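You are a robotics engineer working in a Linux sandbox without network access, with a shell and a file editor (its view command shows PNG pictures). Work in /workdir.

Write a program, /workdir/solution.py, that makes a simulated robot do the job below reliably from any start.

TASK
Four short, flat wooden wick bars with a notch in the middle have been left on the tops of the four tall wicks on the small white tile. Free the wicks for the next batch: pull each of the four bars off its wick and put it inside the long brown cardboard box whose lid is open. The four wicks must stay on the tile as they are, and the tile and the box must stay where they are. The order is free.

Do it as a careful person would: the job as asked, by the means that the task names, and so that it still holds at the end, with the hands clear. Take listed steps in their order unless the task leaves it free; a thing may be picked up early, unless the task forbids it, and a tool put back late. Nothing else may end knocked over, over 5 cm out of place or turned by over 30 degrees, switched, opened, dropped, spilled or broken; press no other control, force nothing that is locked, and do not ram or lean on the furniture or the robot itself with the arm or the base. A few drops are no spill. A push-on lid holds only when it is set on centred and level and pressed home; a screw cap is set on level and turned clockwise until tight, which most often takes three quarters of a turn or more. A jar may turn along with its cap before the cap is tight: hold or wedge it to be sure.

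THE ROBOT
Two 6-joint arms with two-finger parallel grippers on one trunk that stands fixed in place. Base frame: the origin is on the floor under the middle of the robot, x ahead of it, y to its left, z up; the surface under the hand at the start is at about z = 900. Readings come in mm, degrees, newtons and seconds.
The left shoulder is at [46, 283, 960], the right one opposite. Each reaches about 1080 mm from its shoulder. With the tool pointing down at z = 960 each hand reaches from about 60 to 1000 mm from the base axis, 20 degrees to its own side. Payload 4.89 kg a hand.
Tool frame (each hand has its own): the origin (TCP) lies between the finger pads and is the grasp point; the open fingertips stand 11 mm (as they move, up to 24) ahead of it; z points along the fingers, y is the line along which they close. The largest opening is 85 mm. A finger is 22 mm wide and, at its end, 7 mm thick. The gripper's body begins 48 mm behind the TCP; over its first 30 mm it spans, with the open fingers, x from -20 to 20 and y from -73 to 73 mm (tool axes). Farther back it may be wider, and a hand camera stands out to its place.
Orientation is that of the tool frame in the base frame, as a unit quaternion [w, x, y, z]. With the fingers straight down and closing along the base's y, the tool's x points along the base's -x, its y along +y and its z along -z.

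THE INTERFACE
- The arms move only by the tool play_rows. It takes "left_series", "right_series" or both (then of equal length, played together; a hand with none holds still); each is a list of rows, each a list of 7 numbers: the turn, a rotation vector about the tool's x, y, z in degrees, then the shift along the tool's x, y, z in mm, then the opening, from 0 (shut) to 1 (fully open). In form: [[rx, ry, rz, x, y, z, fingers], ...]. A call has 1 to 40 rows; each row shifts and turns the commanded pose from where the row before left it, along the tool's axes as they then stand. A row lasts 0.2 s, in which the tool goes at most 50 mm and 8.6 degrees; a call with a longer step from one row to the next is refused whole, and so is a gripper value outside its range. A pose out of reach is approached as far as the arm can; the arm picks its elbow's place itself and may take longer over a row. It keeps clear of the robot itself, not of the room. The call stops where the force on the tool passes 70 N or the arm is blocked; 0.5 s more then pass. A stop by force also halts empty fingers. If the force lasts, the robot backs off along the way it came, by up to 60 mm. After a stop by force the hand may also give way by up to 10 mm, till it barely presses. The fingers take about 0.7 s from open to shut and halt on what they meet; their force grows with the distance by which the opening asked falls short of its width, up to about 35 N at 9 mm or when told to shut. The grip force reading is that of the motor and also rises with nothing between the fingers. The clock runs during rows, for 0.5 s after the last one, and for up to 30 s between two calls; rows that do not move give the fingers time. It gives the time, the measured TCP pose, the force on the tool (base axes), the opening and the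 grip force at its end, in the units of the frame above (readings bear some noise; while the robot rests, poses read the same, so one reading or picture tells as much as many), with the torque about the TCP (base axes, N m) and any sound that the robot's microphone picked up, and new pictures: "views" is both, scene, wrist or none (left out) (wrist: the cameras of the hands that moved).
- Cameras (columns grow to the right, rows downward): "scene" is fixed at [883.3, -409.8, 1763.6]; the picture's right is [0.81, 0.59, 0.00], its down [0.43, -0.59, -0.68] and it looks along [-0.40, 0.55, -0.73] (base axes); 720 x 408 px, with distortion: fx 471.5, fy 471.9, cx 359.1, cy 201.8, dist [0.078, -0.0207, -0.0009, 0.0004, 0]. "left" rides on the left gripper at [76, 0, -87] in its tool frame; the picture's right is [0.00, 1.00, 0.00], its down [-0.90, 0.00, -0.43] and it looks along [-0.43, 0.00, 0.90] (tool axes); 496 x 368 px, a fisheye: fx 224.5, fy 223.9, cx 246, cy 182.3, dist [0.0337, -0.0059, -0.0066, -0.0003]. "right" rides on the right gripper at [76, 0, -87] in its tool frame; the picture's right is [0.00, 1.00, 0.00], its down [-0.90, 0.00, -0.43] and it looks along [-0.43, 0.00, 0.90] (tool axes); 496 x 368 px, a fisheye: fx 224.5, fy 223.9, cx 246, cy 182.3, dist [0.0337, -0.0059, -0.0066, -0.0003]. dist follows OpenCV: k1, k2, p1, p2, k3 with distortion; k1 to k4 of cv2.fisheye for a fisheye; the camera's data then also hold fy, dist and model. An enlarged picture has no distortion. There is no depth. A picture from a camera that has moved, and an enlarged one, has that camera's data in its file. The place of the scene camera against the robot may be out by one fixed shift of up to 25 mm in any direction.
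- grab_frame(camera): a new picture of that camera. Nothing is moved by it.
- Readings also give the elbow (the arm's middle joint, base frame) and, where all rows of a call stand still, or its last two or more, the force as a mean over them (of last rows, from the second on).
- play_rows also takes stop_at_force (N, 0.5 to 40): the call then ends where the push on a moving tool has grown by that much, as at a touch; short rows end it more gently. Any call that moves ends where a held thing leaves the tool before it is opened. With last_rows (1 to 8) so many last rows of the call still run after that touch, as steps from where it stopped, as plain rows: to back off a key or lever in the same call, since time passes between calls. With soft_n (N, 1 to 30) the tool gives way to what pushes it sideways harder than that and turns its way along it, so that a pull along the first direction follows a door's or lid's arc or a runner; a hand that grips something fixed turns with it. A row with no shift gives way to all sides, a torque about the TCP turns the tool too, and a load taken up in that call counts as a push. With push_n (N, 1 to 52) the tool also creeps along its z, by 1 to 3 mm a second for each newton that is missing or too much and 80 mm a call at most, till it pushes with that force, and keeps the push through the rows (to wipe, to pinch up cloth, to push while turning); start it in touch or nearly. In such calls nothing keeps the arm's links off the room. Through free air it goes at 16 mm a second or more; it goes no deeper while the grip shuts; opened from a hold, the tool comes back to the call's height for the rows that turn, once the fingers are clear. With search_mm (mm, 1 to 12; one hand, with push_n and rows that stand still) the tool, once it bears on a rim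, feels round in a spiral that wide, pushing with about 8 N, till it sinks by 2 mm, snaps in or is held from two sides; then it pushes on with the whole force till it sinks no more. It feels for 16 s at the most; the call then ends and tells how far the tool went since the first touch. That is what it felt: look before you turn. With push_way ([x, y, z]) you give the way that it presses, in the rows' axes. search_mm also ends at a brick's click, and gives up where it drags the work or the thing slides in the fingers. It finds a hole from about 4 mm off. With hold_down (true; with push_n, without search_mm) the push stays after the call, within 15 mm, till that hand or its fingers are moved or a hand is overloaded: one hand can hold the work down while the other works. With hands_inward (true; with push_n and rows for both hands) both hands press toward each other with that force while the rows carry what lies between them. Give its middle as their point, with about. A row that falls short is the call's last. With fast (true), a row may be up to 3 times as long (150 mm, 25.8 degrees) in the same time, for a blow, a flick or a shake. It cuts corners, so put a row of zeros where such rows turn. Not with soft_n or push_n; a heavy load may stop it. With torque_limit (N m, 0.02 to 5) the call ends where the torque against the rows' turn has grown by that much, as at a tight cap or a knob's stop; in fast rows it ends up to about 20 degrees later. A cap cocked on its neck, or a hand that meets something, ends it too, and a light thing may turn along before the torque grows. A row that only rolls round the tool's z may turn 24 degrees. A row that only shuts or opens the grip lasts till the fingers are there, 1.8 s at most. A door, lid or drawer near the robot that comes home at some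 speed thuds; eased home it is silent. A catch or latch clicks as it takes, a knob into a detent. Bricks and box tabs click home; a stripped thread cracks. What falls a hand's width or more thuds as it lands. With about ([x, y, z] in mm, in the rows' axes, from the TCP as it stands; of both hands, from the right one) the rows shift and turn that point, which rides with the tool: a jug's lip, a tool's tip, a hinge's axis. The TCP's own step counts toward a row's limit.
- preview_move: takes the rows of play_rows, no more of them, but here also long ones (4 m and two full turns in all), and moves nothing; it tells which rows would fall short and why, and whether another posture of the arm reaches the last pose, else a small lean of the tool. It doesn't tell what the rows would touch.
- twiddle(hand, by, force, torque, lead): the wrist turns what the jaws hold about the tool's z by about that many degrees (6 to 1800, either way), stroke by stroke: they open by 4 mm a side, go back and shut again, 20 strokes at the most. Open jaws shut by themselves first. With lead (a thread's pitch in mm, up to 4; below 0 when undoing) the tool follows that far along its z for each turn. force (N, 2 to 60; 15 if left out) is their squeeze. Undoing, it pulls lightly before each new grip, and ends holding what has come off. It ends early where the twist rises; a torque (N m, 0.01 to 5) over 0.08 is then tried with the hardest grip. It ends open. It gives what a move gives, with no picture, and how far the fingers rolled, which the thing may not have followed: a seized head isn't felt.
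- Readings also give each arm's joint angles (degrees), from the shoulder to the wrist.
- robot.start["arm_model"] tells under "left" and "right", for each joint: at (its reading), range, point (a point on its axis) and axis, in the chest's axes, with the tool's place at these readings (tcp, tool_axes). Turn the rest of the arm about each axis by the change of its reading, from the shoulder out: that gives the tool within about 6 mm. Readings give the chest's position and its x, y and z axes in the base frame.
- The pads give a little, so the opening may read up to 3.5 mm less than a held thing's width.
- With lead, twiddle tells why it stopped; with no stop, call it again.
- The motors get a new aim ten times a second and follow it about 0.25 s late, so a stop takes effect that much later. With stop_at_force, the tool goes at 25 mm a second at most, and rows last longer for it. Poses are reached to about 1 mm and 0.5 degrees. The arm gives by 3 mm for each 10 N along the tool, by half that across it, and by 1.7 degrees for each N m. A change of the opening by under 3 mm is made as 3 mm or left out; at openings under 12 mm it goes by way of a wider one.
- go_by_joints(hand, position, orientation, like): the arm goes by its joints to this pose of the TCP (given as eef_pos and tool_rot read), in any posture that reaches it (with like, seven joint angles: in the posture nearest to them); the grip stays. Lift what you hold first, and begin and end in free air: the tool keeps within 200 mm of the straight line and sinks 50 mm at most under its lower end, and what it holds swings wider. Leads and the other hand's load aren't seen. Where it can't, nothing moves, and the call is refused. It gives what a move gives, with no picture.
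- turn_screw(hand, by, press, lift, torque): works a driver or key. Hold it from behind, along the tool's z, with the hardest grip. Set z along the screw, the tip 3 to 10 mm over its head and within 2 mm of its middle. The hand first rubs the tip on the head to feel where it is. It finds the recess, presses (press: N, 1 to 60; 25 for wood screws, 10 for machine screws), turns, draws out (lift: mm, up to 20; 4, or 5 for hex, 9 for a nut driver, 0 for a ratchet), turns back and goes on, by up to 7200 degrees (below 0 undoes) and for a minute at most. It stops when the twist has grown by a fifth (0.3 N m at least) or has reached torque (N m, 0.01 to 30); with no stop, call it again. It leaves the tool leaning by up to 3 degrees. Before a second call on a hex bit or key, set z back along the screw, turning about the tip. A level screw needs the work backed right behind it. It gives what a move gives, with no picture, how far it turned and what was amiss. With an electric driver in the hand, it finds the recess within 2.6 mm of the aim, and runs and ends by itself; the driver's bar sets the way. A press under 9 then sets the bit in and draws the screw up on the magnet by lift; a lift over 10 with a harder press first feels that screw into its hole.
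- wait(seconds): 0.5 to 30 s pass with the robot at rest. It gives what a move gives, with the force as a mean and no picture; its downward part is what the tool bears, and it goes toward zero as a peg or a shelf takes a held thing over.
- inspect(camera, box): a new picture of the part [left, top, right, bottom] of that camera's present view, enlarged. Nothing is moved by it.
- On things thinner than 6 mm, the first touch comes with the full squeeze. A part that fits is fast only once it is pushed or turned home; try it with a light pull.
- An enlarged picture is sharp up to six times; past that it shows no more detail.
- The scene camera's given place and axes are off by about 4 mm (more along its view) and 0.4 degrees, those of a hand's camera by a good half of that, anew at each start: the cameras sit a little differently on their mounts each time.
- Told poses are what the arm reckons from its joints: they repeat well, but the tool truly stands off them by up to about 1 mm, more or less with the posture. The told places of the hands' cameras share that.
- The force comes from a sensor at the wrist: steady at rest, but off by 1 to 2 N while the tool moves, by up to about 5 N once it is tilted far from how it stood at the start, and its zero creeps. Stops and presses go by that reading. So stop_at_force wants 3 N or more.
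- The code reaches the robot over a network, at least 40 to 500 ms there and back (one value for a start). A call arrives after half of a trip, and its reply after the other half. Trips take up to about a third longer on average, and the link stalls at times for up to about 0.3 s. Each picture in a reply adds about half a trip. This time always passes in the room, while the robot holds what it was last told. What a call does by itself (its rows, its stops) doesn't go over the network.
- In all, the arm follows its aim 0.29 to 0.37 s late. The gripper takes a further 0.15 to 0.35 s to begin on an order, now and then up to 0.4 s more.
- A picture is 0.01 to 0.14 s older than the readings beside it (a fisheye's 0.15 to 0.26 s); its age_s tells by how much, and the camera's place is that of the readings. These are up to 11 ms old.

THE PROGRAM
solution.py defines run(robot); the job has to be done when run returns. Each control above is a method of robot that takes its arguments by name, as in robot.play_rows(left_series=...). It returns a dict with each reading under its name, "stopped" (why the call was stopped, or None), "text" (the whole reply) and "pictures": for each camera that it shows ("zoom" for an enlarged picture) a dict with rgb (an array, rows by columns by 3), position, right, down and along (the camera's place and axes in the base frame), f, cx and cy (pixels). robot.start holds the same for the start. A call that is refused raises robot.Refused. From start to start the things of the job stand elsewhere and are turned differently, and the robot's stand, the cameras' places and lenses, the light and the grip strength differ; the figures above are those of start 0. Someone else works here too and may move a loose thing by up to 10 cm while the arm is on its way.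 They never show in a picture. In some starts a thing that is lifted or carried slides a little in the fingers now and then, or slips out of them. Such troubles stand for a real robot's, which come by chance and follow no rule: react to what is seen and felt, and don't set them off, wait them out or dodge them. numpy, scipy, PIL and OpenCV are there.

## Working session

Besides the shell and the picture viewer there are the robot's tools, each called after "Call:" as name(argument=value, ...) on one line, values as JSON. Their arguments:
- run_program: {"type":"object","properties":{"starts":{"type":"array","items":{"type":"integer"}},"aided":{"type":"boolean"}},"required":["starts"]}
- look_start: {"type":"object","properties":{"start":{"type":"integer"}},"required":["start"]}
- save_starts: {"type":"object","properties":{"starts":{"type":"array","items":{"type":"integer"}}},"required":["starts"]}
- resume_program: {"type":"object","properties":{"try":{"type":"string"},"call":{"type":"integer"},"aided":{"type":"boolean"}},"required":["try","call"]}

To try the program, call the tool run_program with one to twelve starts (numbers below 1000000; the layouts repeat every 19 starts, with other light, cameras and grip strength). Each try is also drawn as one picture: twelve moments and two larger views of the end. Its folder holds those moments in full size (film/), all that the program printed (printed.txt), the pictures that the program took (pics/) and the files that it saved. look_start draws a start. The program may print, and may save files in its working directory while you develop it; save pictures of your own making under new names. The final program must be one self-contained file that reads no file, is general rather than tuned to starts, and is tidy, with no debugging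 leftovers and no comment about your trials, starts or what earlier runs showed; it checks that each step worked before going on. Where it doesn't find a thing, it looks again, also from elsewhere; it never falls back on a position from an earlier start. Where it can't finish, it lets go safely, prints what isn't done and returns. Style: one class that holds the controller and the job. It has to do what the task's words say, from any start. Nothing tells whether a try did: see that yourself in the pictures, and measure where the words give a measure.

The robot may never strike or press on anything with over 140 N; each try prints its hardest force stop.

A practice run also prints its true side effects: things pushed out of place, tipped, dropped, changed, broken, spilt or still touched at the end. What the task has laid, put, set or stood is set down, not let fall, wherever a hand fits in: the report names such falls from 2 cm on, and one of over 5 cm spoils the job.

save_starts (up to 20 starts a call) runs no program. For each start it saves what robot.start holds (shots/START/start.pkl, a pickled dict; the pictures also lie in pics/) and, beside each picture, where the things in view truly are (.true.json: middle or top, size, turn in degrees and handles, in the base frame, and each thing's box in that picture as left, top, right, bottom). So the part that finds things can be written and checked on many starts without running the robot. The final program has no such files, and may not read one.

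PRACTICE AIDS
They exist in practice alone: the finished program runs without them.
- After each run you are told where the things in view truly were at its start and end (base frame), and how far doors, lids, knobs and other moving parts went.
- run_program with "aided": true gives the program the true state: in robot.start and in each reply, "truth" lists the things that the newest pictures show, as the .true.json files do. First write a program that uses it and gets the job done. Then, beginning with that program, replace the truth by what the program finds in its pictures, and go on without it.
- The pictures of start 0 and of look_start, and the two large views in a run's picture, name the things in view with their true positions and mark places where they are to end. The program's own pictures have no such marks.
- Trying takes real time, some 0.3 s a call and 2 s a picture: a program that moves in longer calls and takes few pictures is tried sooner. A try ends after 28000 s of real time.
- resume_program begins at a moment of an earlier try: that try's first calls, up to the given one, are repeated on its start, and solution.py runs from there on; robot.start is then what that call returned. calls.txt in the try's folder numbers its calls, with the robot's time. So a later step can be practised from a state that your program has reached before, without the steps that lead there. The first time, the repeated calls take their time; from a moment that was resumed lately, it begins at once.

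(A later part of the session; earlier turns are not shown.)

View /workdir/runs/013_start30/film.png

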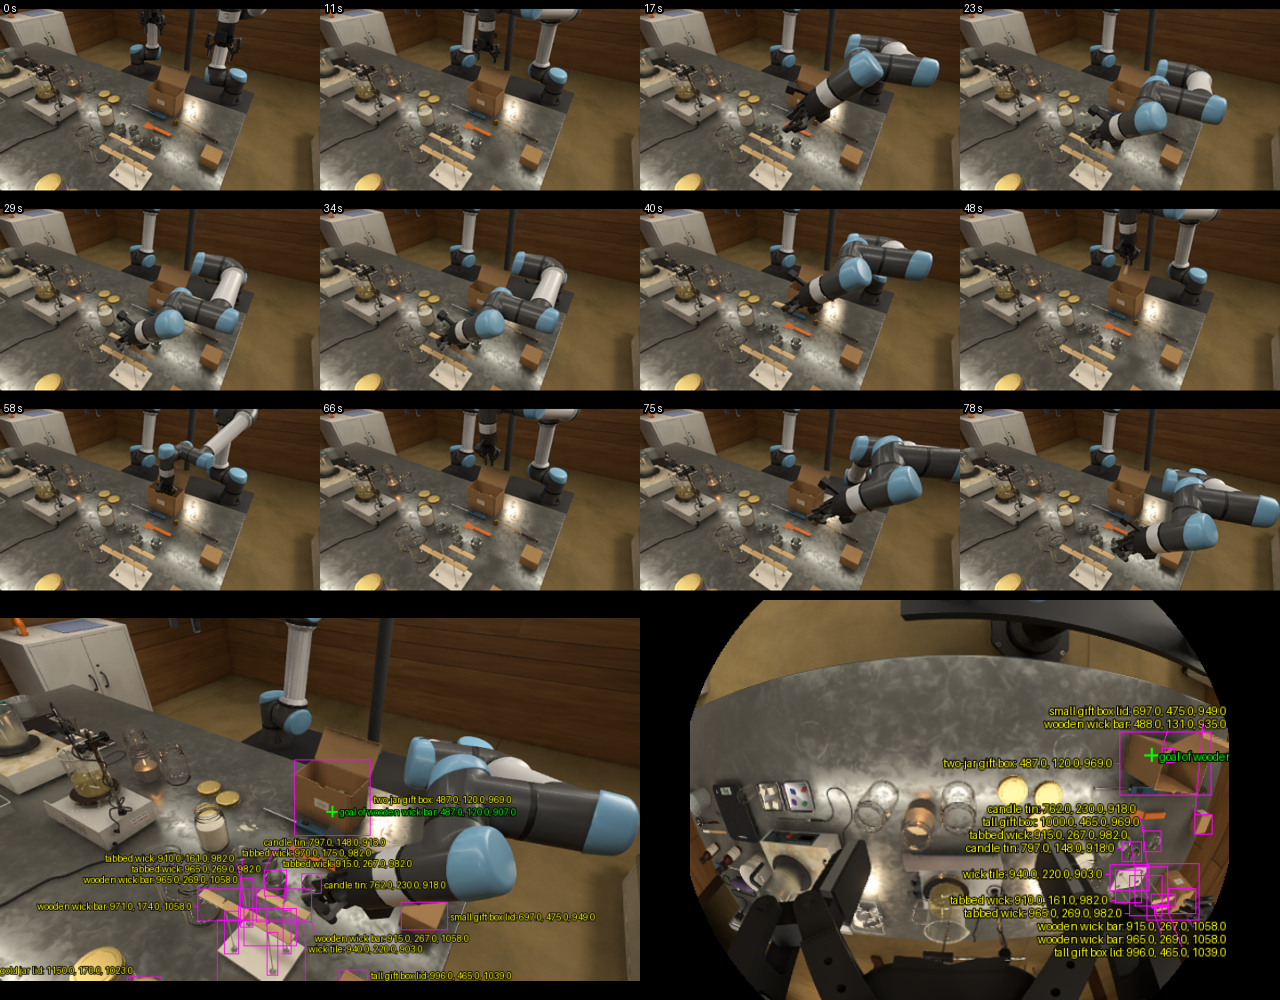

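```bash
cd /workdir && wc -l dev/core.py dev/tail.py && cat dev/core.py | sed -n 1,420p
```

```text
  819 dev/core.py
   33 dev/tail.py
  852 total
"""Takes the four wooden bars off their wicks and sets them down in the open cardboard box.

A bar only balances on its wick, so the hand centres on it by sight and pinches its two long edges in one go.
The hand leans along the bar for that; turned upright, it holds the bar steeply enough to reach the box's floor.
Lengths are in mm and angles in degrees. A bar's pose is (x, y, z, heading, pitch, roll), the box's pose is
(x, y, z of its foot, heading, angle of its lid).
"""
import cv2
import numpy as np
from scipy.spatial.transform import Rotation

X, Y, Z = np.eye(3)
SIDE = {'left': 1, 'right': -1}
CAMERA_AXES = ('right', 'down', 'along')
UPRIGHT = np.diag([-1.0, 1.0, -1.0])
FULL_GAP = 85.0

TABLE = 900.0
WICK_LEVEL = TABLE + 158
CARRY_LEVEL = TABLE + 305
BAR_COUNT = 4
BAR_WIDTH, BAR_LENGTH, BAR_THICKNESS = 18.0, 110.0, 3.0
BAR_OUTLINE = np.array([[9, -55], [9, 55], [-9, 55], [-9, 4.8], [-2.2, 1], [1, 1], [1, -1], [-2.2, -1],
                        [-9, -4.8], [-9, -55]])
BOX_LENGTH, BOX_WIDTH, BOX_HEIGHT, BOX_WALL = 190.0, 100.0, 138.0, 3.0
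LID_ANGLE, LID_FLAP = 125.0, 18.0


# ---------------------------------------------------------------- geometry

def unit(vector):
    return np.asarray(vector, float) / np.linalg.norm(vector)


def turn(axis, degrees):
    x, y, z = axis
    cross, angle = np.array([[0, -z, y], [z, 0, -x], [-y, x, 0]]), np.radians(degrees)
    return np.eye(3) + np.sin(angle) * cross + (1 - np.cos(angle)) * cross @ cross


def turn_between(first, second):
    """The rotation vector from one orientation to another, in the axes of the first."""
    return Rotation.from_matrix(first.T @ second).as_rotvec(degrees=True)


def leaning(back, lean):
    """The tool's axes when its wrist leans from upright toward the level direction back, camera on top."""
    sin, cos = np.sin(np.radians(lean)), np.cos(np.radians(lean))
    x, z = Z * sin - back * cos, -back * sin - Z * cos
    return np.column_stack([x, np.cross(z, x), z])


def ramp(value, zero, one):
    return np.clip((value - zero) / (one - zero), 0, 1)


def corners(low, high):
    return np.array(np.meshgrid(*zip(low, high))).reshape(3, -1).T


def prism(outline, bottom, top):
    """The faces of an upright prism: bottom, top and sides."""
    a, b = (np.column_stack([outline, np.full(len(outline), z)]) for z in (bottom, top))
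    return [a, b] + [np.array([a[i - 1], a[i], b[i], b[i - 1]]) for i in range(len(outline))]


def scatter(rectangles, spacing):
    """Points that cover rectangles in space."""
    points = []
    for first, second, _, last in rectangles:
        u, v = (np.linspace(0 * end, end - first, 2 + int(np.linalg.norm(end - first) / spacing))
                for end in (second, last))
        points.append((first + u[:, None] + v[None]).reshape(-1, 3))
    return np.vstack(points)


# ---------------------------------------------------------------- shapes

def bar_axes(bar):
    return turn(Z, bar[3]) @ turn(X, bar[4]) @ turn(Y, bar[5])


def bar_faces(bar):
    axes = bar_axes(bar)
    return [face @ axes.T + bar[:3] for face in prism(BAR_OUTLINE, -BAR_THICKNESS / 2, BAR_THICKNESS / 2)]


def bar_corners(bar, margin=0.0):
    half = np.array([BAR_WIDTH, BAR_LENGTH, BAR_THICKNESS]) / 2 + margin
    return corners(-half, half) @ bar_axes(bar).T + bar[:3]


def carried(bar, position, axes):
    """A bar's pose after a shift and a turn of the frame in which it is given."""
    angles = Rotation.from_matrix(axes @ bar_axes(bar)).as_euler('ZXY', degrees=True)
    return np.concatenate([position + axes @ bar[:3], angles])


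def box_faces(box):
    """Bottom, top, walls, lid and the lid's flap. The hinge lies on the box's own +y side."""
    length, width = BOX_LENGTH / 2, BOX_WIDTH / 2
    faces = prism(np.array([[1, 1], [-1, 1], [-1, -1], [1, -1]]) * [length, width], 0, BOX_HEIGHT)
    swing, hinge = turn(X, -box[4]), np.array([0, width, BOX_HEIGHT])
    edge = hinge - swing @ Y * BOX_WIDTH
    for a, b, half in ((hinge, edge, length * X), (edge, edge - swing @ Z * LID_FLAP, (length - 4) * X)):
        faces.append(np.array([a + half, b + half, b - half, a - half]))
    axes = turn(Z, box[3])
    return [face @ axes.T + box[:3] for face in faces]


def fingertip(gap):
    """How far the fingertips stand ahead of the TCP."""
    return np.sqrt(57 ** 2 - (gap / 2 - 6) ** 2) - 32.8


def hand_blocks(gap):
    """The hand as blocks (low corner, high corner) in the tool frame."""
    tip, pad, knuckle = fingertip(gap), gap / 2, 66 + gap / 12
    finger = [(11, pad, pad + 7, tip - 38, tip), (14, pad, pad + 14, tip - 58, tip - 38),
              (14, pad, pad + 34, -48, tip - 45), (20, 6, pad + 8, -48, tip - 58)]
    finger += [(8, pad + 7, pad + 14 + 3 * i, tip - 45, tip - 8 - 7 * i) for i in range(5)]
    blocks = [[(-x, near, rear), (x, far, front)] for x, near, far, rear, front in finger]
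    blocks += [[(-x, -far, rear), (x, -near, front)] for x, near, far, rear, front in finger]
    body = [[(-20, -knuckle, -70), (20, knuckle, -48)], [(-20, -knuckle, -88), (20, knuckle, -70)],
            [(-38, -38, -200), (38, 38, -96)], [(-55, -17, -123), (-30, 17, -86)]]
    camera = [[(30, -17, -123), (70, 17, -98)], [(68, -20, -120), (101, 20, -85)]]
    return np.array(blocks + body + camera, float)


def pad_strips(gap):
    """The light edges of the two pads that face the hand's camera, in the tool frame."""
    tip, inner, outer = fingertip(gap), gap / 2 + 1.6, gap / 2 + 6.7
    strip = np.array([[11, inner, tip - 37.5], [11, outer, tip - 37.5], [11, outer, tip - 3], [11, inner, tip - 3]])
    return [strip, strip * [1, -1, 1]]


def hand_room(position, axes, gap, points):
    """The least distance between the hand and any of the points."""
    local, blocks = ((points - position) @ axes)[:, None], hand_blocks(gap)
    outside = np.maximum(np.maximum(blocks[:, 0] - local, local - blocks[:, 1]), 0)
    return np.sqrt(np.einsum('ijk,ijk->ij', outside, outside).min(initial=1e6))


# ---------------------------------------------------------------- pictures

def project(camera, points):
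    """The pixels of points in a pinhole, distorted or fisheye picture."""
    rays = np.asarray(points, float) - camera['position']
    depth = np.maximum(rays @ camera['along'], 1.0)
    x, y = rays @ camera['right'] / depth, rays @ camera['down'] / depth
    scale, k = 1.0, camera.get('dist')
    if camera.get('model') == 'fisheye':
        radius = np.hypot(x, y) + 1e-9
        angle = np.arctan(radius)
        scale = angle * np.polyval([*k[3::-1], 1], angle ** 2) / radius
    elif k is not None:
        scale = np.polyval([k[4], k[1], k[0], 1], np.minimum(x * x + y * y, 1.2))
    return np.stack([camera['cx'] + camera['f'] * x * scale,
                     camera['cy'] + camera.get('fy', camera['f']) * y * scale], -1)


def sample(image, pixels):
    pixels = np.clip(pixels, -5, 5000).astype(np.float32)
    return cv2.remap(image, pixels[..., 0], pixels[..., 1], cv2.INTER_LINEAR, borderValue=0)


def develop(picture):
    """A look: the picture's camera, and maps of its colours with the cast taken out by its grey parts."""
    image = cv2.GaussianBlur(picture['rgb'].astype(np.float32), (0, 0), 0.7)
    some = np.clip(image[::3, ::3].reshape(-1, 3), 1, None)
    exposed = (some.min(1) > 25) & (some.max(1) < 240)
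    some = some[exposed] if exposed.any() else some
    tint = np.log(some[:, 0] / some[:, 2])
    grey = some[np.abs(tint - np.percentile(tint, 20, method='lower')) < 0.08].mean(0)
    red, green, blue = np.moveaxis(image * (grey.mean() / grey), 2, 0)
    warmth, yellow = (red - blue) / (red + 8), green / (red + 1)
    pale = ramp(warmth, 0.6, 0.42) * ramp(yellow, 0.68, 0.78) * ramp(yellow, 1.02, 0.97)
    return dict(picture, **{key: np.array(picture[key], float) for key in ('position', *CAMERA_AXES)},
                light=(red + green + blue) / 3, warm=red - blue, wood=np.clip((red - blue) / 0.28, 0, red) * pale,
                card=ramp(warmth, 0.2, 0.38) * ramp(yellow, 0.5, 0.58) * ramp(yellow, 0.9, 0.83),
                free=(cv2.blur(image.max(2), (5, 5)) > 4).astype(np.float32))


def hide(look, points):
    """Leaves out of a look what a convex thing with these corners covers."""
    pixels = np.clip(project(look, points), -3000, 3000).astype(np.int32)
    cv2.fillConvexPoly(look['free'], cv2.convexHull(pixels), 0)


def plan_view(look, layer, middle, half, level, cell):
    """A map of a look laid onto a level plane: its values, where it is seen, and the places of its cells."""
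    xs, ys = (np.arange(m - h, m + h, cell) for m, h in zip(middle, half))
    places = np.stack(np.broadcast_arrays(xs[None], ys[:, None], level), -1)
    pixels = project(look, places)
    free = sample(look['free'], pixels)
    return sample(look[layer], pixels) * free, free, places


def spot_bars(look, middle, half, level, cell):
    """Bar-shaped patches of wood on a level plane, best first, as (score, pose)."""
    wood, _, places = plan_view(look, 'wood', middle, half, level, cell)
    bright = max(np.percentile(wood, 99.7), 60)
    u, v = np.meshgrid(*[np.arange(-64, 65, cell)] * 2)
    best, headings = np.zeros(wood.shape), np.zeros(wood.shape)
    for heading in range(0, 360, 4):
        cos, sin = np.cos(np.radians(heading)), np.sin(np.radians(heading))
        x, y = cos * u + sin * v, np.abs(cos * v - sin * u)
        notch = (x > -9) & (x < -3) & (y < -0.4 * x)
        body, ends = (abs(x) < 8) & (y < 51) & ~notch, (abs(x) < 8) & (y > 57) & (y < 63)
        flanks = (abs(x) > 11) & (abs(x) < 17) & (y < 50)
        kernel = sum(weight * part / max(part.sum(), 1)
                     for weight, part in ((1, body), (-1, flanks), (-0.3, notch), (-0.2, ends)))
        score, shade = (cv2.filter2D(wood, -1, k.astype(np.float32), borderType=cv2.BORDER_CONSTANT)
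                        for k in (kernel, np.maximum(kernel, 0)))
        score /= np.maximum(shade, 0.8 * bright)
        headings[score > best] = heading
        best = np.maximum(best, score)
    found = []
    while len(found) < 10 and best.max() > 0.25:
        at = np.unravel_index(np.argmax(best), best.shape)
        bar = np.array([*places[at], headings[at], 0, 0])
        found.append((best[at], bar))
        local = np.abs((places - bar[:3]) @ bar_axes(bar))
        best[(local[..., 0] < 15) & (local[..., 1] < 75)] = 0
    return found


def spot_boxes(look, middle, half):
    """Patches of cardboard with the silhouette of the open box, best first, as (score, pose)."""
    cell, tile, border, level = 5.0, 24, 60, TABLE + BOX_HEIGHT
    card, free, places = plan_view(look, 'card', middle, np.add(half, cell * (border + tile)), level, cell)
    eye, found = look['position'], []
    for row in range(border + tile // 2, card.shape[0] - border - tile, tile):
        for column in range(border + tile // 2, card.shape[1] - border - tile, tile):
            if card[row:row + tile, column:column + tile].mean() < 0.1:
                continue
            window = np.s_[row - border:row + border + tile + 1, column - border:column + border + tile + 1]
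            centre = places[row + tile // 2, column + tile // 2]
            for heading in range(0, 360, 10):
                body = np.zeros((2 * border + 1, 2 * border + 1), np.float32)
                for face in box_faces([*centre[:2], TABLE, heading, LID_ANGLE]):
                    flat = eye + (face - eye) * (level - eye[2]) / np.minimum(face[:, 2:] - eye[2], -20)
                    cv2.fillConvexPoly(body, np.round((flat - centre)[:, :2] / cell + border).astype(np.int32), 1)
                within, around = (cv2.matchTemplate(card[window], part, cv2.TM_CCORR)
                                  / np.maximum(cv2.matchTemplate(free[window], part, cv2.TM_CCORR), 0.6 * part.sum() + 1)
                                  for part in (body, cv2.dilate(body, np.ones((9, 9))) - body))
                i, j = np.unravel_index(np.argmax(within - around), within.shape)
                box = np.array([*places[row + i, column + j, :2], TABLE, heading, LID_ANGLE])
                found.append((within[i, j] - around[i, j], box))
    best = []
    for score, box in sorted(found, key=lambda entry: -entry[0]):
        if len(best) < 4 and score > 0.4 and all(np.linalg.norm(box[:2] - other[:2]) > 80
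                                                 or np.cos(np.radians(box[3] - other[3])) < 0.8 for _, other in best):
            best.append((score, box))
    return best


def enclosed(polygon, pixels):
    a, b, u, v = polygon[None], np.roll(polygon, 1, 0)[None], pixels[:, :1], pixels[:, 1:]
    crossing = a[..., 0] + (v - a[..., 1]) * (b[..., 0] - a[..., 0]) / (b[..., 1] - a[..., 1] + 1e-12)
    return np.sum(((a[..., 1] > v) != (b[..., 1] > v)) & (u < crossing), 1) % 2 == 1


def edge_marks(faces, spacing):
    """A matrix that turns the stacked corners of the faces into points along their edges, and one for the edges' ways."""
    vertices, edges, first = np.vstack(faces), {}, 0
    for face in faces:
        for i in range(len(face)):
            ends = [first + (i - 1) % len(face), first + i]
            edges[tuple(sorted(map(tuple, np.round(vertices[ends], 2))))] = ends
        first += len(face)
    pick, marks, ways = np.eye(len(vertices)), [], []
    for a, b in edges.values():
        count = int(np.linalg.norm(vertices[a] - vertices[b]) / spacing - 0.5)
        for share in np.arange(1, count + 1) / (count + 1):
            marks.append(pick[a] * (1 - share) + pick[b] * share)
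            ways.append(pick[b] - pick[a])
    return np.array(marks), np.array(ways)


def find_steps(look, layer, pixels, normals, span):
    """How far out along each normal the map falls most steeply, how strongly, and whether the place is in view."""
    offsets = np.arange(-span - 3, span + 4)
    lines, sideways = pixels[:, None] + offsets[:, None] * normals[:, None], normals[:, None, ::-1] * [1, -1]
    profile = np.mean([sample(look[layer], lines + shift * sideways) for shift in (-1.5, 0, 1.5)], 0)
    free = sample(look['free'], lines) > 0.99
    fall = (profile[:, :-4] + profile[:, 1:-3] - profile[:, 3:-1] - profile[:, 4:]) * (free[:, :-4] & free[:, 4:])
    best = 1 + np.argmax(fall[:, 1:-1] * np.exp(-0.5 * (offsets[3:-3] / span) ** 2), 1)
    before, peak, after = (fall[np.arange(len(pixels)), best + i] for i in (-1, 0, 1))
    between = np.clip((after - before) / np.maximum(2 * (2 * peak - before - after), 1e-6), -1, 1)
    return offsets[2:-2][best] + between, peak, free[:, span + 1] & free[:, span + 5]


def fit_outline(look, layer, faces_of, guess, spread, reaches, spacing):
    """Fits a shape's silhouette to the steps in a map, searching less far (reaches) each round.

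    Gives the shape's values and the share of its visible outline that was found.
    """
    values, spread, nudge = np.array(guess, float), np.array(spread, float), 1e-3
    marks, ways = edge_marks(faces_of(values), spacing)
    for reach in reaches:
        faces = faces_of(values)
        points = marks @ np.vstack(faces)
        pixels = project(look, points)
        normals = (project(look, points + nudge * ways @ np.vstack(faces)) - pixels)[:, ::-1] * [1, -1]
        normals /= np.linalg.norm(normals, axis=1, keepdims=True) + 1e-12
        ahead, behind = (np.any([enclosed(project(look, face), pixels + shift * normals) for face in faces], 0)
                         for shift in (0.05, -0.05))
        normals[ahead] *= -1
        scale = look['f'] / np.median(np.linalg.norm(points - look['position'], axis=1))
        miss, strength, visible = find_steps(look, layer, pixels, normals, max(3, int(reach * scale)))
        used = visible & (ahead != behind)
        if used.sum() < 20:
            return values, 0.0
        strong = max(np.percentile(strength[used], 75), 0.3 * np.percentile(look[layer], 99), 1e-3)
        miss, trust = miss[used] / scale, ramp(strength[used], 0.15 * strong, 0.6 * strong)
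        slopes = np.column_stack([np.sum((project(look, marks @ np.vstack(faces_of(values + step))) - pixels) * normals, 1)
                                  for step in nudge * np.eye(len(values))])[used] / (nudge * scale)
        change = np.zeros(len(values))
        for width in reach / np.array([1, 2, 3, 4, 4]):
            weight = trust / (1 + ((miss - slopes @ change) / width) ** 2) ** 2 / (0.1 + reach / 4) ** 2
            change = np.linalg.solve(slopes.T @ (slopes * weight[:, None]) + np.diag(spread ** -2),
                                     slopes.T @ (weight * miss) + (guess - values) / spread ** 2)
        values = values + change
    return values, np.mean((trust > 0) & (np.abs(miss - slopes @ change) < reaches[-1] / 2))


def fit_bar(look, guess, spread=(5, 5, 2, 6, 5, 2), layer='warm'):
    return fit_outline(look, layer, bar_faces, guess, spread, (5, 3, 2, 1.2, 1), 2.5)


def fit_box(look, guess):
    guess = np.array([*guess[:2], TABLE, *guess[3:]])
    return fit_outline(look, 'card', box_faces, guess, (30, 30, 0.5, 15, 4), (20, 12, 6, 4, 3), 6)


# ---------------------------------------------------------------- the robot and its job

class WickBarJob:
    def __init__(self, robot):
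        self.robot = robot
        self.state = dict(robot.start)
        self.gap = {hand: min(self.state[hand + '_finger_gap'], FULL_GAP) for hand in SIDE}
        self.lens = {hand: robot.start['pictures'][hand] for hand in SIDE}
        self.mount = {hand: self.in_tool_frame(self.lens[hand], hand) for hand in SIDE}
        self.camera_error = {}
        self.hand = None
        self.box = None
        self.site = None
        self.wicks = []
        self.held = None
        self.boxed = 0

    # ------------------------------------------------------------ arms

    def pose(self, hand=None):
        hand = hand or self.hand
        w, x, y, z = self.state[hand + '_tool_rot']
        return np.array(self.state[hand + '_eef_pos']), Rotation.from_quat([x, y, z, w]).as_matrix()

    def forward(self, hand, joints):
        """The tool's place and axes, and each joint's point and axis, at these joint angles."""
        start = self.robot.start
        model = start['arm_model'][hand]
        axes, shift = np.array(start['chest axes']).T, np.array(start['chest position'])
        points, ways = [], []
        for point, way, angle in zip(np.array(model['point']), np.array(model['axis']), np.subtract(joints, model['at'])):
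            points.append(axes @ point + shift)
            ways.append(axes @ way)
            axes = axes @ turn(way, angle)
            shift = points[-1] - axes @ point
        return axes @ model['tcp'] + shift, axes @ np.array(model['tool_axes']).T, np.array(points), np.array(ways)

    def joints_for(self, hand, position, axes, bend=10):
        """Joint angles for a pose with the elbow up and bent and the shoulder off the table's edge, or None."""
        limits = np.array(self.robot.start['arm_model'][hand]['range'])
        joints, last = np.array([10.0, 20, 0, 70, 100, 80, 0]), np.inf
        for _ in range(50):
            place, tool, points, ways = self.forward(hand, joints)
            error = np.concatenate([position - place, 200 * np.radians(tool @ turn_between(tool, axes))])
            size = np.linalg.norm(error)
            if size < 0.3:
                joints[6] = (joints[6] + 180) % 360 - 180
                usable = joints[3] > bend and abs(joints[6]) < limits[6, 1] - 4 and joints[0] > -23
                return joints if usable else None
            if abs(last - size) < 0.02:
                return None
            slopes = np.vstack([np.cross(ways, place - points).T, 200 * ways.T])
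            step = np.degrees(np.linalg.solve(slopes.T @ slopes + 25 * np.eye(7), slopes.T @ error))
            joints, last = joints + step * min(1, 25 / np.abs(step).max()), size
            joints[:6] = np.clip(joints[:6], *limits[:6].T)
        return None

    def arm_room(self, hand, joints, obstacles):
        """The least distance between the arm's links and any of the points."""
        place, tool, points, ways = self.forward(hand, joints)
        elbow = points[3] - ways[1] * ((points[3] - points[1]) @ ways[1])
        chain = [points[1], elbow, points[3], points[4], points[5], place - 242 * tool[:, 2], points[6]]
        room = np.inf
        for a, b, radius in zip(chain, chain[1:], (62, 64, 50, 60, 52, 48)):
            along = np.clip((obstacles - a) @ (b - a) / ((b - a) @ (b - a)), 0, 1)
            room = min(room, np.linalg.norm(obstacles - a - along[:, None] * (b - a), axis=1).min() - radius)
        return room

    def reaches(self, hand, position, axes, room=15, bend=10):
        """Whether an arm can take a pose with its links clear of the box."""
        joints = self.joints_for(hand, position, axes, bend)
        return joints is not None and (
            self.box is None or self.arm_room(hand, joints, scatter(box_faces(self.box)[2:], 20)) > room)

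    def play(self, rows, hand=None, **options):
        """Plays rows of turn and shift; tells whether they ran to their end."""
        hand = hand or self.hand
        rows = [[*map(float, row), self.gap[hand] / FULL_GAP] for row in rows]
        for first in range(0, len(rows), 40):
            self.state.update(self.robot.play_rows(**{hand + '_series': rows[first:first + 40]}, **options))
            if self.state['stopped']:
                return False
        return True
```

```bash
cd /workdir && cat dev/core.py | sed -n 420,900p; cat dev/tail.py; cat dev/t5.py
```

```text
    def move(self, position, axes=None, step=42, hand=None, **options):
        """Moves the TCP along a straight line. A wide turn goes the way that the joints allow."""
        hand = hand or self.hand
        here, facing = self.pose(hand)
        axes = facing if axes is None else axes
        swing = turn_between(facing, axes)
        joints, goal = np.array(self.state[hand + '_joint angles']), self.joints_for(hand, position, axes, 2)
        wide = goal is not None and (np.linalg.norm(swing) > 30 or abs(goal[6] - joints[6]) > 90)
        count = int(max(np.linalg.norm(position - here) / step, np.linalg.norm(swing) / 8)) + 1
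        while True:
            path = [self.forward(hand, joints + (goal - joints) * share)[1] if wide
                    else facing @ Rotation.from_rotvec(swing * share, degrees=True).as_matrix()
                    for share in np.arange(1, count) / count]
            path = [facing, *path, axes]
            rows = [[*turn_between(a, b), *(a.T @ (position - here) / count)] for a, b in zip(path, path[1:])]
            if max(np.linalg.norm(row[:3]) for row in rows) < 8.2:
                return self.play(rows + [[0] * 6] * 2, hand, **options)
            count += 1

    def go(self, position, axes=None, step=42, hand=None):
        """A move through free air, which has to arrive unless the held bar is lost on the way."""
        hand = hand or self.hand
        for _ in range(3):
            finished = self.move(position, axes, step, hand)
            if self.held is not None and not self.holding():
                return False
            if finished and np.linalg.norm(self.pose(hand)[0] - position) < 6:
                return True
            if 'blocked' in str(self.state['stopped']) or 'force' in str(self.state['stopped']):
                break
        raise RuntimeError(f'the {hand} arm did not get through: {self.state["stopped"]}')

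    def travel(self, position, axes):
        """Goes to a pose by way of the carrying height, where the hand clears all that stands on the table."""
        here, facing = self.pose()
        if np.linalg.norm((position - here)[:2]) > 150:
            for place, way in ((here, facing), (position, axes)):
                if place[2] < CARRY_LEVEL - 15 and not self.go(self.perch(place, way), way):
                    return False
        return self.go(position, axes)

    def perch(self, place, axes):
        """The nearest place at carrying height that the arm reaches easily."""
        inward = unit((self.forward(self.hand, np.zeros(7))[2][0] - place) * [1, 1, 0])
        for distance in range(0, 300, 20):
            perch = np.array([*place[:2], CARRY_LEVEL]) + distance * inward
            if self.joints_for(self.hand, perch, axes, 25) is not None:
                break
        return perch

    def set_gap(self, gap):
        self.gap[self.hand] = gap
        self.play([[0] * 6] * 3)

    def holding(self):
        return abs(self.state[self.hand + '_finger_gap'] - BAR_WIDTH) < 4

    def use(self, hand):
        """Makes an arm the working one and parks the other beside its shoulder."""
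        if hand != self.hand:
            self.hand = 'left' if hand == 'right' else 'right'
            self.park()
            self.hand = hand

    def park(self):
        self.travel(np.array([440, SIDE[self.hand] * 415, TABLE + 450]), UPRIGHT)

    # ------------------------------------------------------------ cameras

    def in_tool_frame(self, camera, hand):
        position, axes = self.pose(hand)
        return dict({key: axes.T @ camera[key] for key in CAMERA_AXES}, position=axes.T @ (camera['position'] - position))

    def scene(self):
        return develop(self.robot.grab_frame(camera='scene')['pictures']['scene'])

    def snap(self, aim, half):
        """An enlarged picture from the working hand around a point of its tool frame."""
        lens = self.lens[self.hand]
        size = np.array(lens['rgb'].shape[1::-1])
        middle = np.clip(project(dict(lens, **self.mount[self.hand]), aim), half, size - half)
        box = [int(v) for v in (*(middle - half), *(middle + half))]
        return develop(self.robot.inspect(camera=self.hand, box=box)['pictures']['zoom'])

    def look(self, target=None, half=110):
        """A look around a point, or all round, with the camera's true place, the tool's pose and the hand left out."""
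        if target is None:
            look = develop(self.robot.grab_frame(camera=self.hand)['pictures'][self.hand])
        else:
            position, axes = self.pose()
            look = self.snap(axes.T @ (target - position), half)
        mount = self.mount[self.hand]
        axes = sum(np.outer(look[key], mount[key]) for key in CAMERA_AXES)
        look['axes'] = axes = Rotation.from_matrix(axes).as_matrix()
        look['tcp'] = look['position'] - axes @ mount['position']
        look['position'] = look['position'] + axes @ self.camera_error.get(self.hand, np.zeros(3))
        margin = 1.5 if self.hand in self.camera_error else 5
        for low, high in hand_blocks(self.state[self.hand + '_finger_gap']):
            if high[2] > -60:
                hide(look, corners(low - margin, high + margin) @ axes.T + look['tcp'])
        return look

    def calibrate(self):
        """Finds where the working hand's camera truly sits, from where its picture shows the pads."""
        if self.hand not in self.camera_error:
            look, strips = self.snap(np.zeros(3), 120), pad_strips(self.gap[self.hand])
            self.mount[self.hand] = self.in_tool_frame(look, self.hand)
            look.update(self.mount[self.hand])
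            fits = [fit_outline(look, 'light', lambda error: [strip - error for strip in strips], guess,
                                (4, 4, 4), (4, 3, 2, 1, 0.6), 1.0) for guess in (0 * X, 3 * X, -3 * X, 3 * Y, -3 * Y)]
            error, share = max(fits, key=lambda fit: fit[1])
            if share > 0.55:
                self.camera_error[self.hand] = error
        return self.hand in self.camera_error

    # ------------------------------------------------------------ finding things

    def bar_sites(self, scene):
        """Places where the scene camera sees bars side by side at the height of the wicks, likeliest first."""
        found = spot_bars(scene, (680, 0), (460, 600), WICK_LEVEL, 2.0)
        groups = [[(score, other) for score, other in found if np.linalg.norm(other[:2] - bar[:2]) < 150
                   and abs(np.sin(np.radians(other[3] - bar[3]))) < 0.25][:BAR_COUNT] for _, bar in found]
        sites = []
        for group in sorted(groups, key=lambda group: -sum(score for score, _ in group)):
            site = np.mean([bar[:3] for _, bar in group], 0)
            if all(np.linalg.norm(site - other) > 150 for other in sites):
                sites.append(site)
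        return sites[:3]

    def view_from(self, target, distance, swing):
        """Brings the hand's camera over a point, leaning toward the robot by at least this swing."""
        for angle in range(swing, 121, 10):
            axes = leaning(turn(Z, SIDE[self.hand] * angle) @ Y * SIDE[self.hand], 42)
            position = target - axes @ [17, 0, distance]
            if self.reaches(self.hand, position, axes, 40, 20):
                self.gap[self.hand] = 50
                return self.travel(position, axes)
        return False

    def bars_at(self, site, expected):
        """The bars on the wicks around a site, as the working hand's camera finds them from up to three places."""
        bars = []
        for distance, swing in ((125, 20), (190, 50), (150, 80)):
            if not self.view_from(site, distance, swing) or not self.calibrate():
                continue
            look = self.look(site, 140)
            for score, guess in spot_bars(look, site[:2], (190, 220), WICK_LEVEL + 1, 1.0):
                bar, share = fit_bar(look, guess - [0, 0, 1, 0, 0, 0], (8, 8, 1, 8, 6, 2))
                if score > 0.5 and share > 0.55 and all(np.linalg.norm(bar[:3] - b[:3]) > 20 for b in bars):
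                    bars.append(bar)
            if len(bars) >= expected:
                break
            if bars:
                site = np.mean(bars, 0)[:3]
        return bars

    def find_bars(self, sites):
        sweep = [np.array([x, y, WICK_LEVEL]) for x in (850, 600) for y in (100, -200, 400)]
        for site in sites + sweep:
            if not self.view_from(site, 125, 20):
                self.use('left' if site[1] > -50 else 'right')
            bars = self.bars_at(site, BAR_COUNT)
            if bars:
                self.site = np.mean(bars, 0)[:3]
                self.wicks = [bar[:3] for bar in bars]
                return bars
        raise RuntimeError('no wick bars were found')

    def above_box(self):
        """The upright pose over the box that turns the camera to its front, as nearly as the wrist can."""
        for skew in (0, 8, -8, 16, -16):
            axes = turn(Z, self.box[3] + 90 + skew) @ UPRIGHT
            poses = [np.array([*self.box[:2], level]) for level in (CARRY_LEVEL, TABLE + 60)]
            if all(self.joints_for(self.hand, position, axes) is not None for position in poses):
                return poses[0], axes
        return None

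    def see_box(self, look):
        """Takes the box's pose from a look of the hand's camera; tells whether the box was in it."""
        box, share = fit_box(look, self.box) if self.box is not None else (None, 0)
        if share < 0.7:
            fits = [fit_box(look, guess) for _, guess in spot_boxes(look, look['tcp'][:2], (180, 180))]
            box, share = max(fits + [(box, share)], key=lambda fit: fit[1])
        if share > 0.55:
            self.box = box
        return share > 0.55

    def find_box(self, scene):
        places = [box[:2] for _, box in spot_boxes(scene, (600, 0), (450, 550))[:3]]
        for place in places + [(400, 0), (400, -250), (400, 250), (650, 0)]:
            position = np.array([*place, CARRY_LEVEL])
            hands = [hand for hand in sorted(SIDE, key=lambda hand: hand != self.hand)
                     if self.joints_for(hand, position, UPRIGHT) is not None]
            if hands:
                self.use(hands[0])
                self.travel(position, UPRIGHT)
                if self.see_box(self.look(position - 170 * Z, 150)):
                    return
        raise RuntimeError('the open box was not found')

    # ------------------------------------------------------------ taking a bar

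    @staticmethod
    def covers(upper, lower):
        """Whether one bar lies over a part of another."""
        line = upper[:3] + np.outer(np.linspace(-0.5, 0.5, 23) * BAR_LENGTH, bar_axes(upper)[:, 1])
        local = (line - lower[:3]) @ bar_axes(lower)
        shared = (np.abs(local[:, 0]) < BAR_WIDTH + 2) & (np.abs(local[:, 1]) < BAR_LENGTH / 2 + 6)
        return shared.any() and local[shared, 2].mean() > 0

    def obstacles(self, bar, bars):
        """Points on what the hand must not touch as it goes for a bar."""
        points = [scatter(box_faces(self.box)[2:], 20)]
        points += [scatter(bar_faces(other)[2:], 6) for other in bars if other is not bar]
        points += [np.linspace(top, [*top[:2], TABLE], 27) for top in self.wicks if np.linalg.norm(top - bar[:3]) > 15]
        return np.vstack(points)

    def plan_grasp(self, hand, bar, obstacles):
        """The pinch that an arm can reach with the least swing out of the bar's line, or None."""
        options = []
        for end in (1, -1):
            along = end * bar_axes(bar)[:, 1]
            across = 25 * (along[1] * SIDE[hand] < -0.5)
            options += [(abs(swing) + (slope - 52) / 2 + across, along, swing, slope)
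                        for swing in range(-40, 41, 2) for slope in (52, 55, 58)]
        for cost, along, swing, slope in sorted(options, key=lambda option: option[0]):
            axes = leaning(turn(Z, swing) @ unit(along * [1, 1, 0]), slope - np.degrees(np.arcsin(along[2])))
            angle = np.radians(abs(swing))
            gap = BAR_WIDTH / np.cos(angle) + 36 * np.tan(angle) + 9.5
            depths = [depth for depth in (8, 10, 12, 14, 16) if depth >= 14 - abs(swing) / 2
                      and hand_room(bar[:3] - depth * axes[:, 2], axes, gap, obstacles) > 4.5]
            if depths and self.reaches(hand, bar[:3] - depths[0] * axes[:, 2] + 6 * Z, axes, bend=12):
                return dict(cost=cost, hand=hand, bar=bar, axes=axes, gap=gap, depth=depths[0])
        return None

    def choose_grasp(self, bars):
        """The easiest grasp of a bar that no other lies on; the working arm and the near bars are preferred."""
        free = [bar for bar in bars if not any(self.covers(other, bar) for other in bars if other is not bar)] or bars
        plans = []
        for hand in sorted(SIDE, key=lambda hand: hand != self.hand):
            penalty = 0 if hand == self.hand else 10
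            if self.plan_release(hand, None) is not None and all(cost > penalty for cost, _ in plans):
                grasps = [self.plan_grasp(hand, bar, self.obstacles(bar, bars)) for bar in free]
                plans += [(grasp['cost'] + penalty, grasp) for grasp in grasps if grasp]
        return min(plans, key=lambda plan: plan[0] + plan[1]['bar'][0] / 10)[1] if plans else None

    def line_up(self, grasp):
        """Slides the open fingers round a bar, looking as they near it; tells whether they ended centred on it."""
        bar, axes, seat = grasp['bar'], grasp['axes'], grasp['depth'] * Z
        self.gap[self.hand] = grasp['gap']
        self.travel(bar[:3] - axes @ (seat + 75 * Z), axes)
        for attempt, standoff in enumerate([32, 0] + [0] * 8):
            look = self.look(bar[:3])
            bar, share = fit_bar(look, bar)
            if share < 0.55 or np.linalg.norm(bar[:3] - grasp['bar'][:3]) > 12:
                return False
            miss = look['axes'].T @ (bar[:3] - look['tcp']) - seat
            if attempt > 1 and abs(miss[1]) < 0.2 + 0.05 * attempt and np.linalg.norm(miss) < 1.0 + 0.15 * attempt:
                self.held = carried(bar, -look['axes'].T @ look['tcp'], look['axes'].T)
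                return True
            shift = miss - standoff * Z
            count = int(np.linalg.norm(shift) / 8) + 1
            if not self.play([[0, 0, 0, *shift / count]] * count + [[0] * 6] * 3):
                return False
        return False

    def back_off(self):
        position, axes = self.pose()
        return self.go(position - 75 * axes[:, 2], step=12)

    def pick(self, grasp):
        """Takes a bar off its wick; tells whether the hand has it."""
        if self.line_up(grasp):
            self.set_gap(0)
            if self.holding():
                return self.go(self.pose()[0] + 6 * Z, step=3) and self.back_off()
            self.set_gap(grasp['gap'])
        self.held = None
        self.back_off()
        return False

    # ------------------------------------------------------------ setting a bar down

    def see_held(self, look):
        """Takes the bar's seat in the fingers from a look, and leaves the bar out of that look."""
        fits = []
        for pitch in (0, -8, 8, -16, 16):
            axes = turn(Y, pitch)
            seat = carried(self.held, self.held[:3] - axes @ self.held[:3], axes)
            fits.append(fit_bar(look, carried(seat, look['tcp'], look['axes']), layer='light'))
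            if fits[-1][1] > 0.8:
                break
        bar, share = max(fits, key=lambda fit: fit[1])
        if share > 0.5:
            self.held = carried(bar, -look['axes'].T @ look['tcp'], look['axes'].T)
        hide(look, bar_corners(carried(self.held, look['tcp'], look['axes']), 4))
        return share > 0.5

    def plan_release(self, hand, held):
        """The tool's pose that stands a held bar on the box's floor with the most room, or None."""
        if held is None:
            held = np.array([0, 0, 12, 90, -52, 0])
        frame, walls = turn(Z, self.box[3]), scatter(box_faces(self.box)[2:], 6)
        walls = walls[walls[:, 2] > self.box[2] + 60]
        inner = np.array([BOX_LENGTH, BOX_WIDTH]) / 2 - BOX_WALL
        options = []
        for skew in (0, 6, -6, 12, -12):
            for pitch in (0, 4, -4, 8, 12):
                tool = turn(Z, 90 + skew) @ UPRIGHT @ turn(Y, pitch)
                ends = bar_corners(held) @ tool.T
                for aside in (0, -3, -6):
                    local = np.array([12 * (-1) ** self.boxed, aside, BOX_WALL]) - [*ends.mean(0)[:2], ends[:, 2].min()]
                    position, axes = self.box[:3] + frame @ local, frame @ tool
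                    room = min((inner - np.abs(ends + local)[:, :2]).min(), hand_room(position, axes, 28, walls), 10)
                    options.append((room - (abs(skew) + abs(pitch) + abs(aside)) / 12, room, position, axes))
        for _, room, position, axes in sorted(options, key=lambda option: -option[0]):
            top = np.array([*position[:2], CARRY_LEVEL])
            if room > 2 and all(self.joints_for(hand, place, axes) is not None for place in (position, top)):
                return position, axes
        return None

    def hover_over_box(self):
        """Carries the bar over the box, wherever that now stands, and gives the pose to release it in."""
        for attempt in range(6):
            release = self.plan_release(self.hand, self.held)
            if release is None:
                raise RuntimeError('the bar cannot be lowered into the box')
            position, axes = release
            if not self.travel(np.array([*position[:2], CARRY_LEVEL]), axes):
                return None
            look = self.look(np.array([*self.box[:2], TABLE + 190]), 150)
            self.see_held(look)
            if self.see_box(look):
                release = self.plan_release(self.hand, self.held)
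                if release is not None and np.linalg.norm(release[0] - position) < 30:
                    return release
            else:
                boxes = spot_boxes(self.scene(), self.box[:2], (240, 240))
                if boxes:
                    self.box = boxes[attempt % len(boxes) // 2][1]
        raise RuntimeError('the box was lost from sight')

    def place(self):
        """Stands the held bar on the box's floor and lets go; tells whether the bar got there."""
        for _ in range(3):
            release = self.hover_over_box()
            if release is None:
                return False
            position, axes = release
            top = np.array([*position[:2], CARRY_LEVEL])
            if not (self.go(top, axes) and self.go(position + (BOX_HEIGHT + 15) * Z, axes)):
                return False
            self.move(position + 30 * Z, axes, step=5, stop_at_force=5)
            if self.holding() and self.pose()[0][2] < position[2] + 33:
                self.move(position - 2 * Z, axes, step=3, stop_at_force=3.5)
            if not self.holding() or self.pose()[0][2] < position[2] + 22:
                self.held = None
                self.set_gap(27)
                self.go(top, step=20)
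                return True
            if not self.go(top, step=20):
                return False
        raise RuntimeError('something keeps the bar from the floor of the box')

    # ------------------------------------------------------------ the job

    def work(self):
        scene = develop(self.robot.start['pictures']['scene'])
        sites = self.bar_sites(scene)
        self.use('left' if not sites or sites[0][1] > -50 else 'right')
        self.find_box(scene)
        bars = self.find_bars(sites)
        for _ in range(3 * BAR_COUNT):
            if not bars:
                break
            grasp = self.choose_grasp(bars)
            if grasp is None:
                raise RuntimeError('no bar that is left can be reached safely')
            self.use(grasp['hand'])
            if self.hand not in self.camera_error:
                bars = self.bars_at(self.site, len(bars))
                continue
            if self.pick(grasp) and self.place():
                self.boxed += 1
                bars = [bar for bar in bars if bar is not grasp['bar']]
            else:
                self.held = None
                bars = self.bars_at(self.site, len(bars))

    def run(self):
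        try:
            self.work()
        except (RuntimeError, self.robot.Refused) as trouble:
            print('Stopped:', trouble)
        print(f'{self.boxed} of {BAR_COUNT} bars are in the box.')


def run(robot):
    WickBarJob(robot).run()


import time as _time
np.set_printoptions(precision=1, suppress=True, linewidth=200)
VERBOSE = True
def say(*a):
    with open('verbose.txt', 'a') as f: print(*a, file=f)
class Dev(WickBarJob):
    def play(s, rows, hand=None, **o):
        ok = super().play(rows, hand, **o)
        if not ok and not (o and 'changed by as much' in s.state['stopped']): print('  STOP', s.state['clock'], s.pose(hand)[0], s.state[(hand or s.hand) + '_finger_gap'], s.state['stopped'][:150])
        snd = [v for k, v in s.state.items() if 'sound' in k and v]
        if snd: print('  SOUND', s.state['clock'], snd); [s.state.pop(k) for k in list(s.state) if 'sound' in k]
        return ok
    def find_box(s, scene):
        super().find_box(scene); say('box', s.box, s.state['clock'])
    def bars_at(s, site, expected):
        b = super().bars_at(site, expected); say('bars', len(b), s.hand, s.camera_error.get(s.hand), s.state['clock'], [np.round(x[[0, 1, 2, 4]]).astype(int).tolist() for x in b]); return b
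    def line_up(s, g):
        t = s.state['clock']; ok = super().line_up(g)
        say(' grasp', s.hand, g['bar'][:2].round(), 'cost', g['cost'], ok, None if s.held is None else s.held[:3].round(2), 'q4', s.state[s.hand + '_joint angles'][3], 't', s.state['clock'])
        return ok
    def pick(s, g):
        ok = super().pick(g); (say if ok else print)('pick', g['bar'][:2].round(), g['cost'], ok, s.state[s.hand + '_finger_gap']); return ok
    def see_held(s, look):
        ok = super().see_held(look); say('  held', ok, s.held); return ok
    def see_box(s, look):
        ok = super().see_box(look); say('  seebox', ok, s.box); return ok
    def set_gap(s, gap):
        if gap == 27: say('  release at', s.pose()[0], s.state['clock'])
        super().set_gap(gap)
def run(robot):
    Dev(robot).run()
import sys,pickle,time; sys.path.insert(0,'dev')
from core import *
from t4 import tbox,truth
np.set_printoptions(precision=1,suppress=True,linewidth=200)
class R: pass
def mk(k):
    r=R(); r.start=pickle.load(open(f'shots/{k}/start.pkl','rb')); j=WickBarJob(r); j.box=tbox(k); return j
if __name__=='__main__':
  j=mk(3); pts=scatter(box_faces(j.box)[2:],10)
  for q in ([2.1,58.9,0,28.9,91,33.5,94.2],[9.1,65.2,0,20.5,105.1,35.3,113.5],[3,67.2,0,17.3,106.1,35.7,116.1]): print('room',j.arm_room('right',q,pts))
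  for k in range(19):
    j=mk(k); T=sorted([t for t in truth(k) if t['name']=='wooden wick bar'],key=lambda t:t['centre'][0])
    bars=[np.array([*t['centre'],0,t['tilt'],0.]) for t in T]; j.wicks=[b[:3] for b in bars]; j.hand='left'; out=[]
    t0=time.time()
    while bars:
        g=j.choose_grasp(bars)
        if g is None: out.append('NONE'); break
        j.hand=g['hand']; bars=[b for b in bars if b is not g['bar']]
        q=j.joints_for(j.hand,g['bar'][:3]-g['axes'][:,2]*g['depth'],g['axes'])
        out.append(f"{j.hand[0]}{g['bar'][:2].astype(int)} c{g['cost']} d{g['depth']} h{hand_room(g['bar'][:3]-g['axes'][:,2]*g['depth'],g['axes'],g['gap'],j.obstacles(g['bar'],bars)):.0f} r{j.arm_room(j.hand,q,scatter(box_faces(j.box)[2:],10)):.0f}")
    t1=time.time(); rel=j.plan_release('left',None); t2=time.time()
    print(k,' | '.join(out),round(t1-t0,1),round(t2-t1,2))
```

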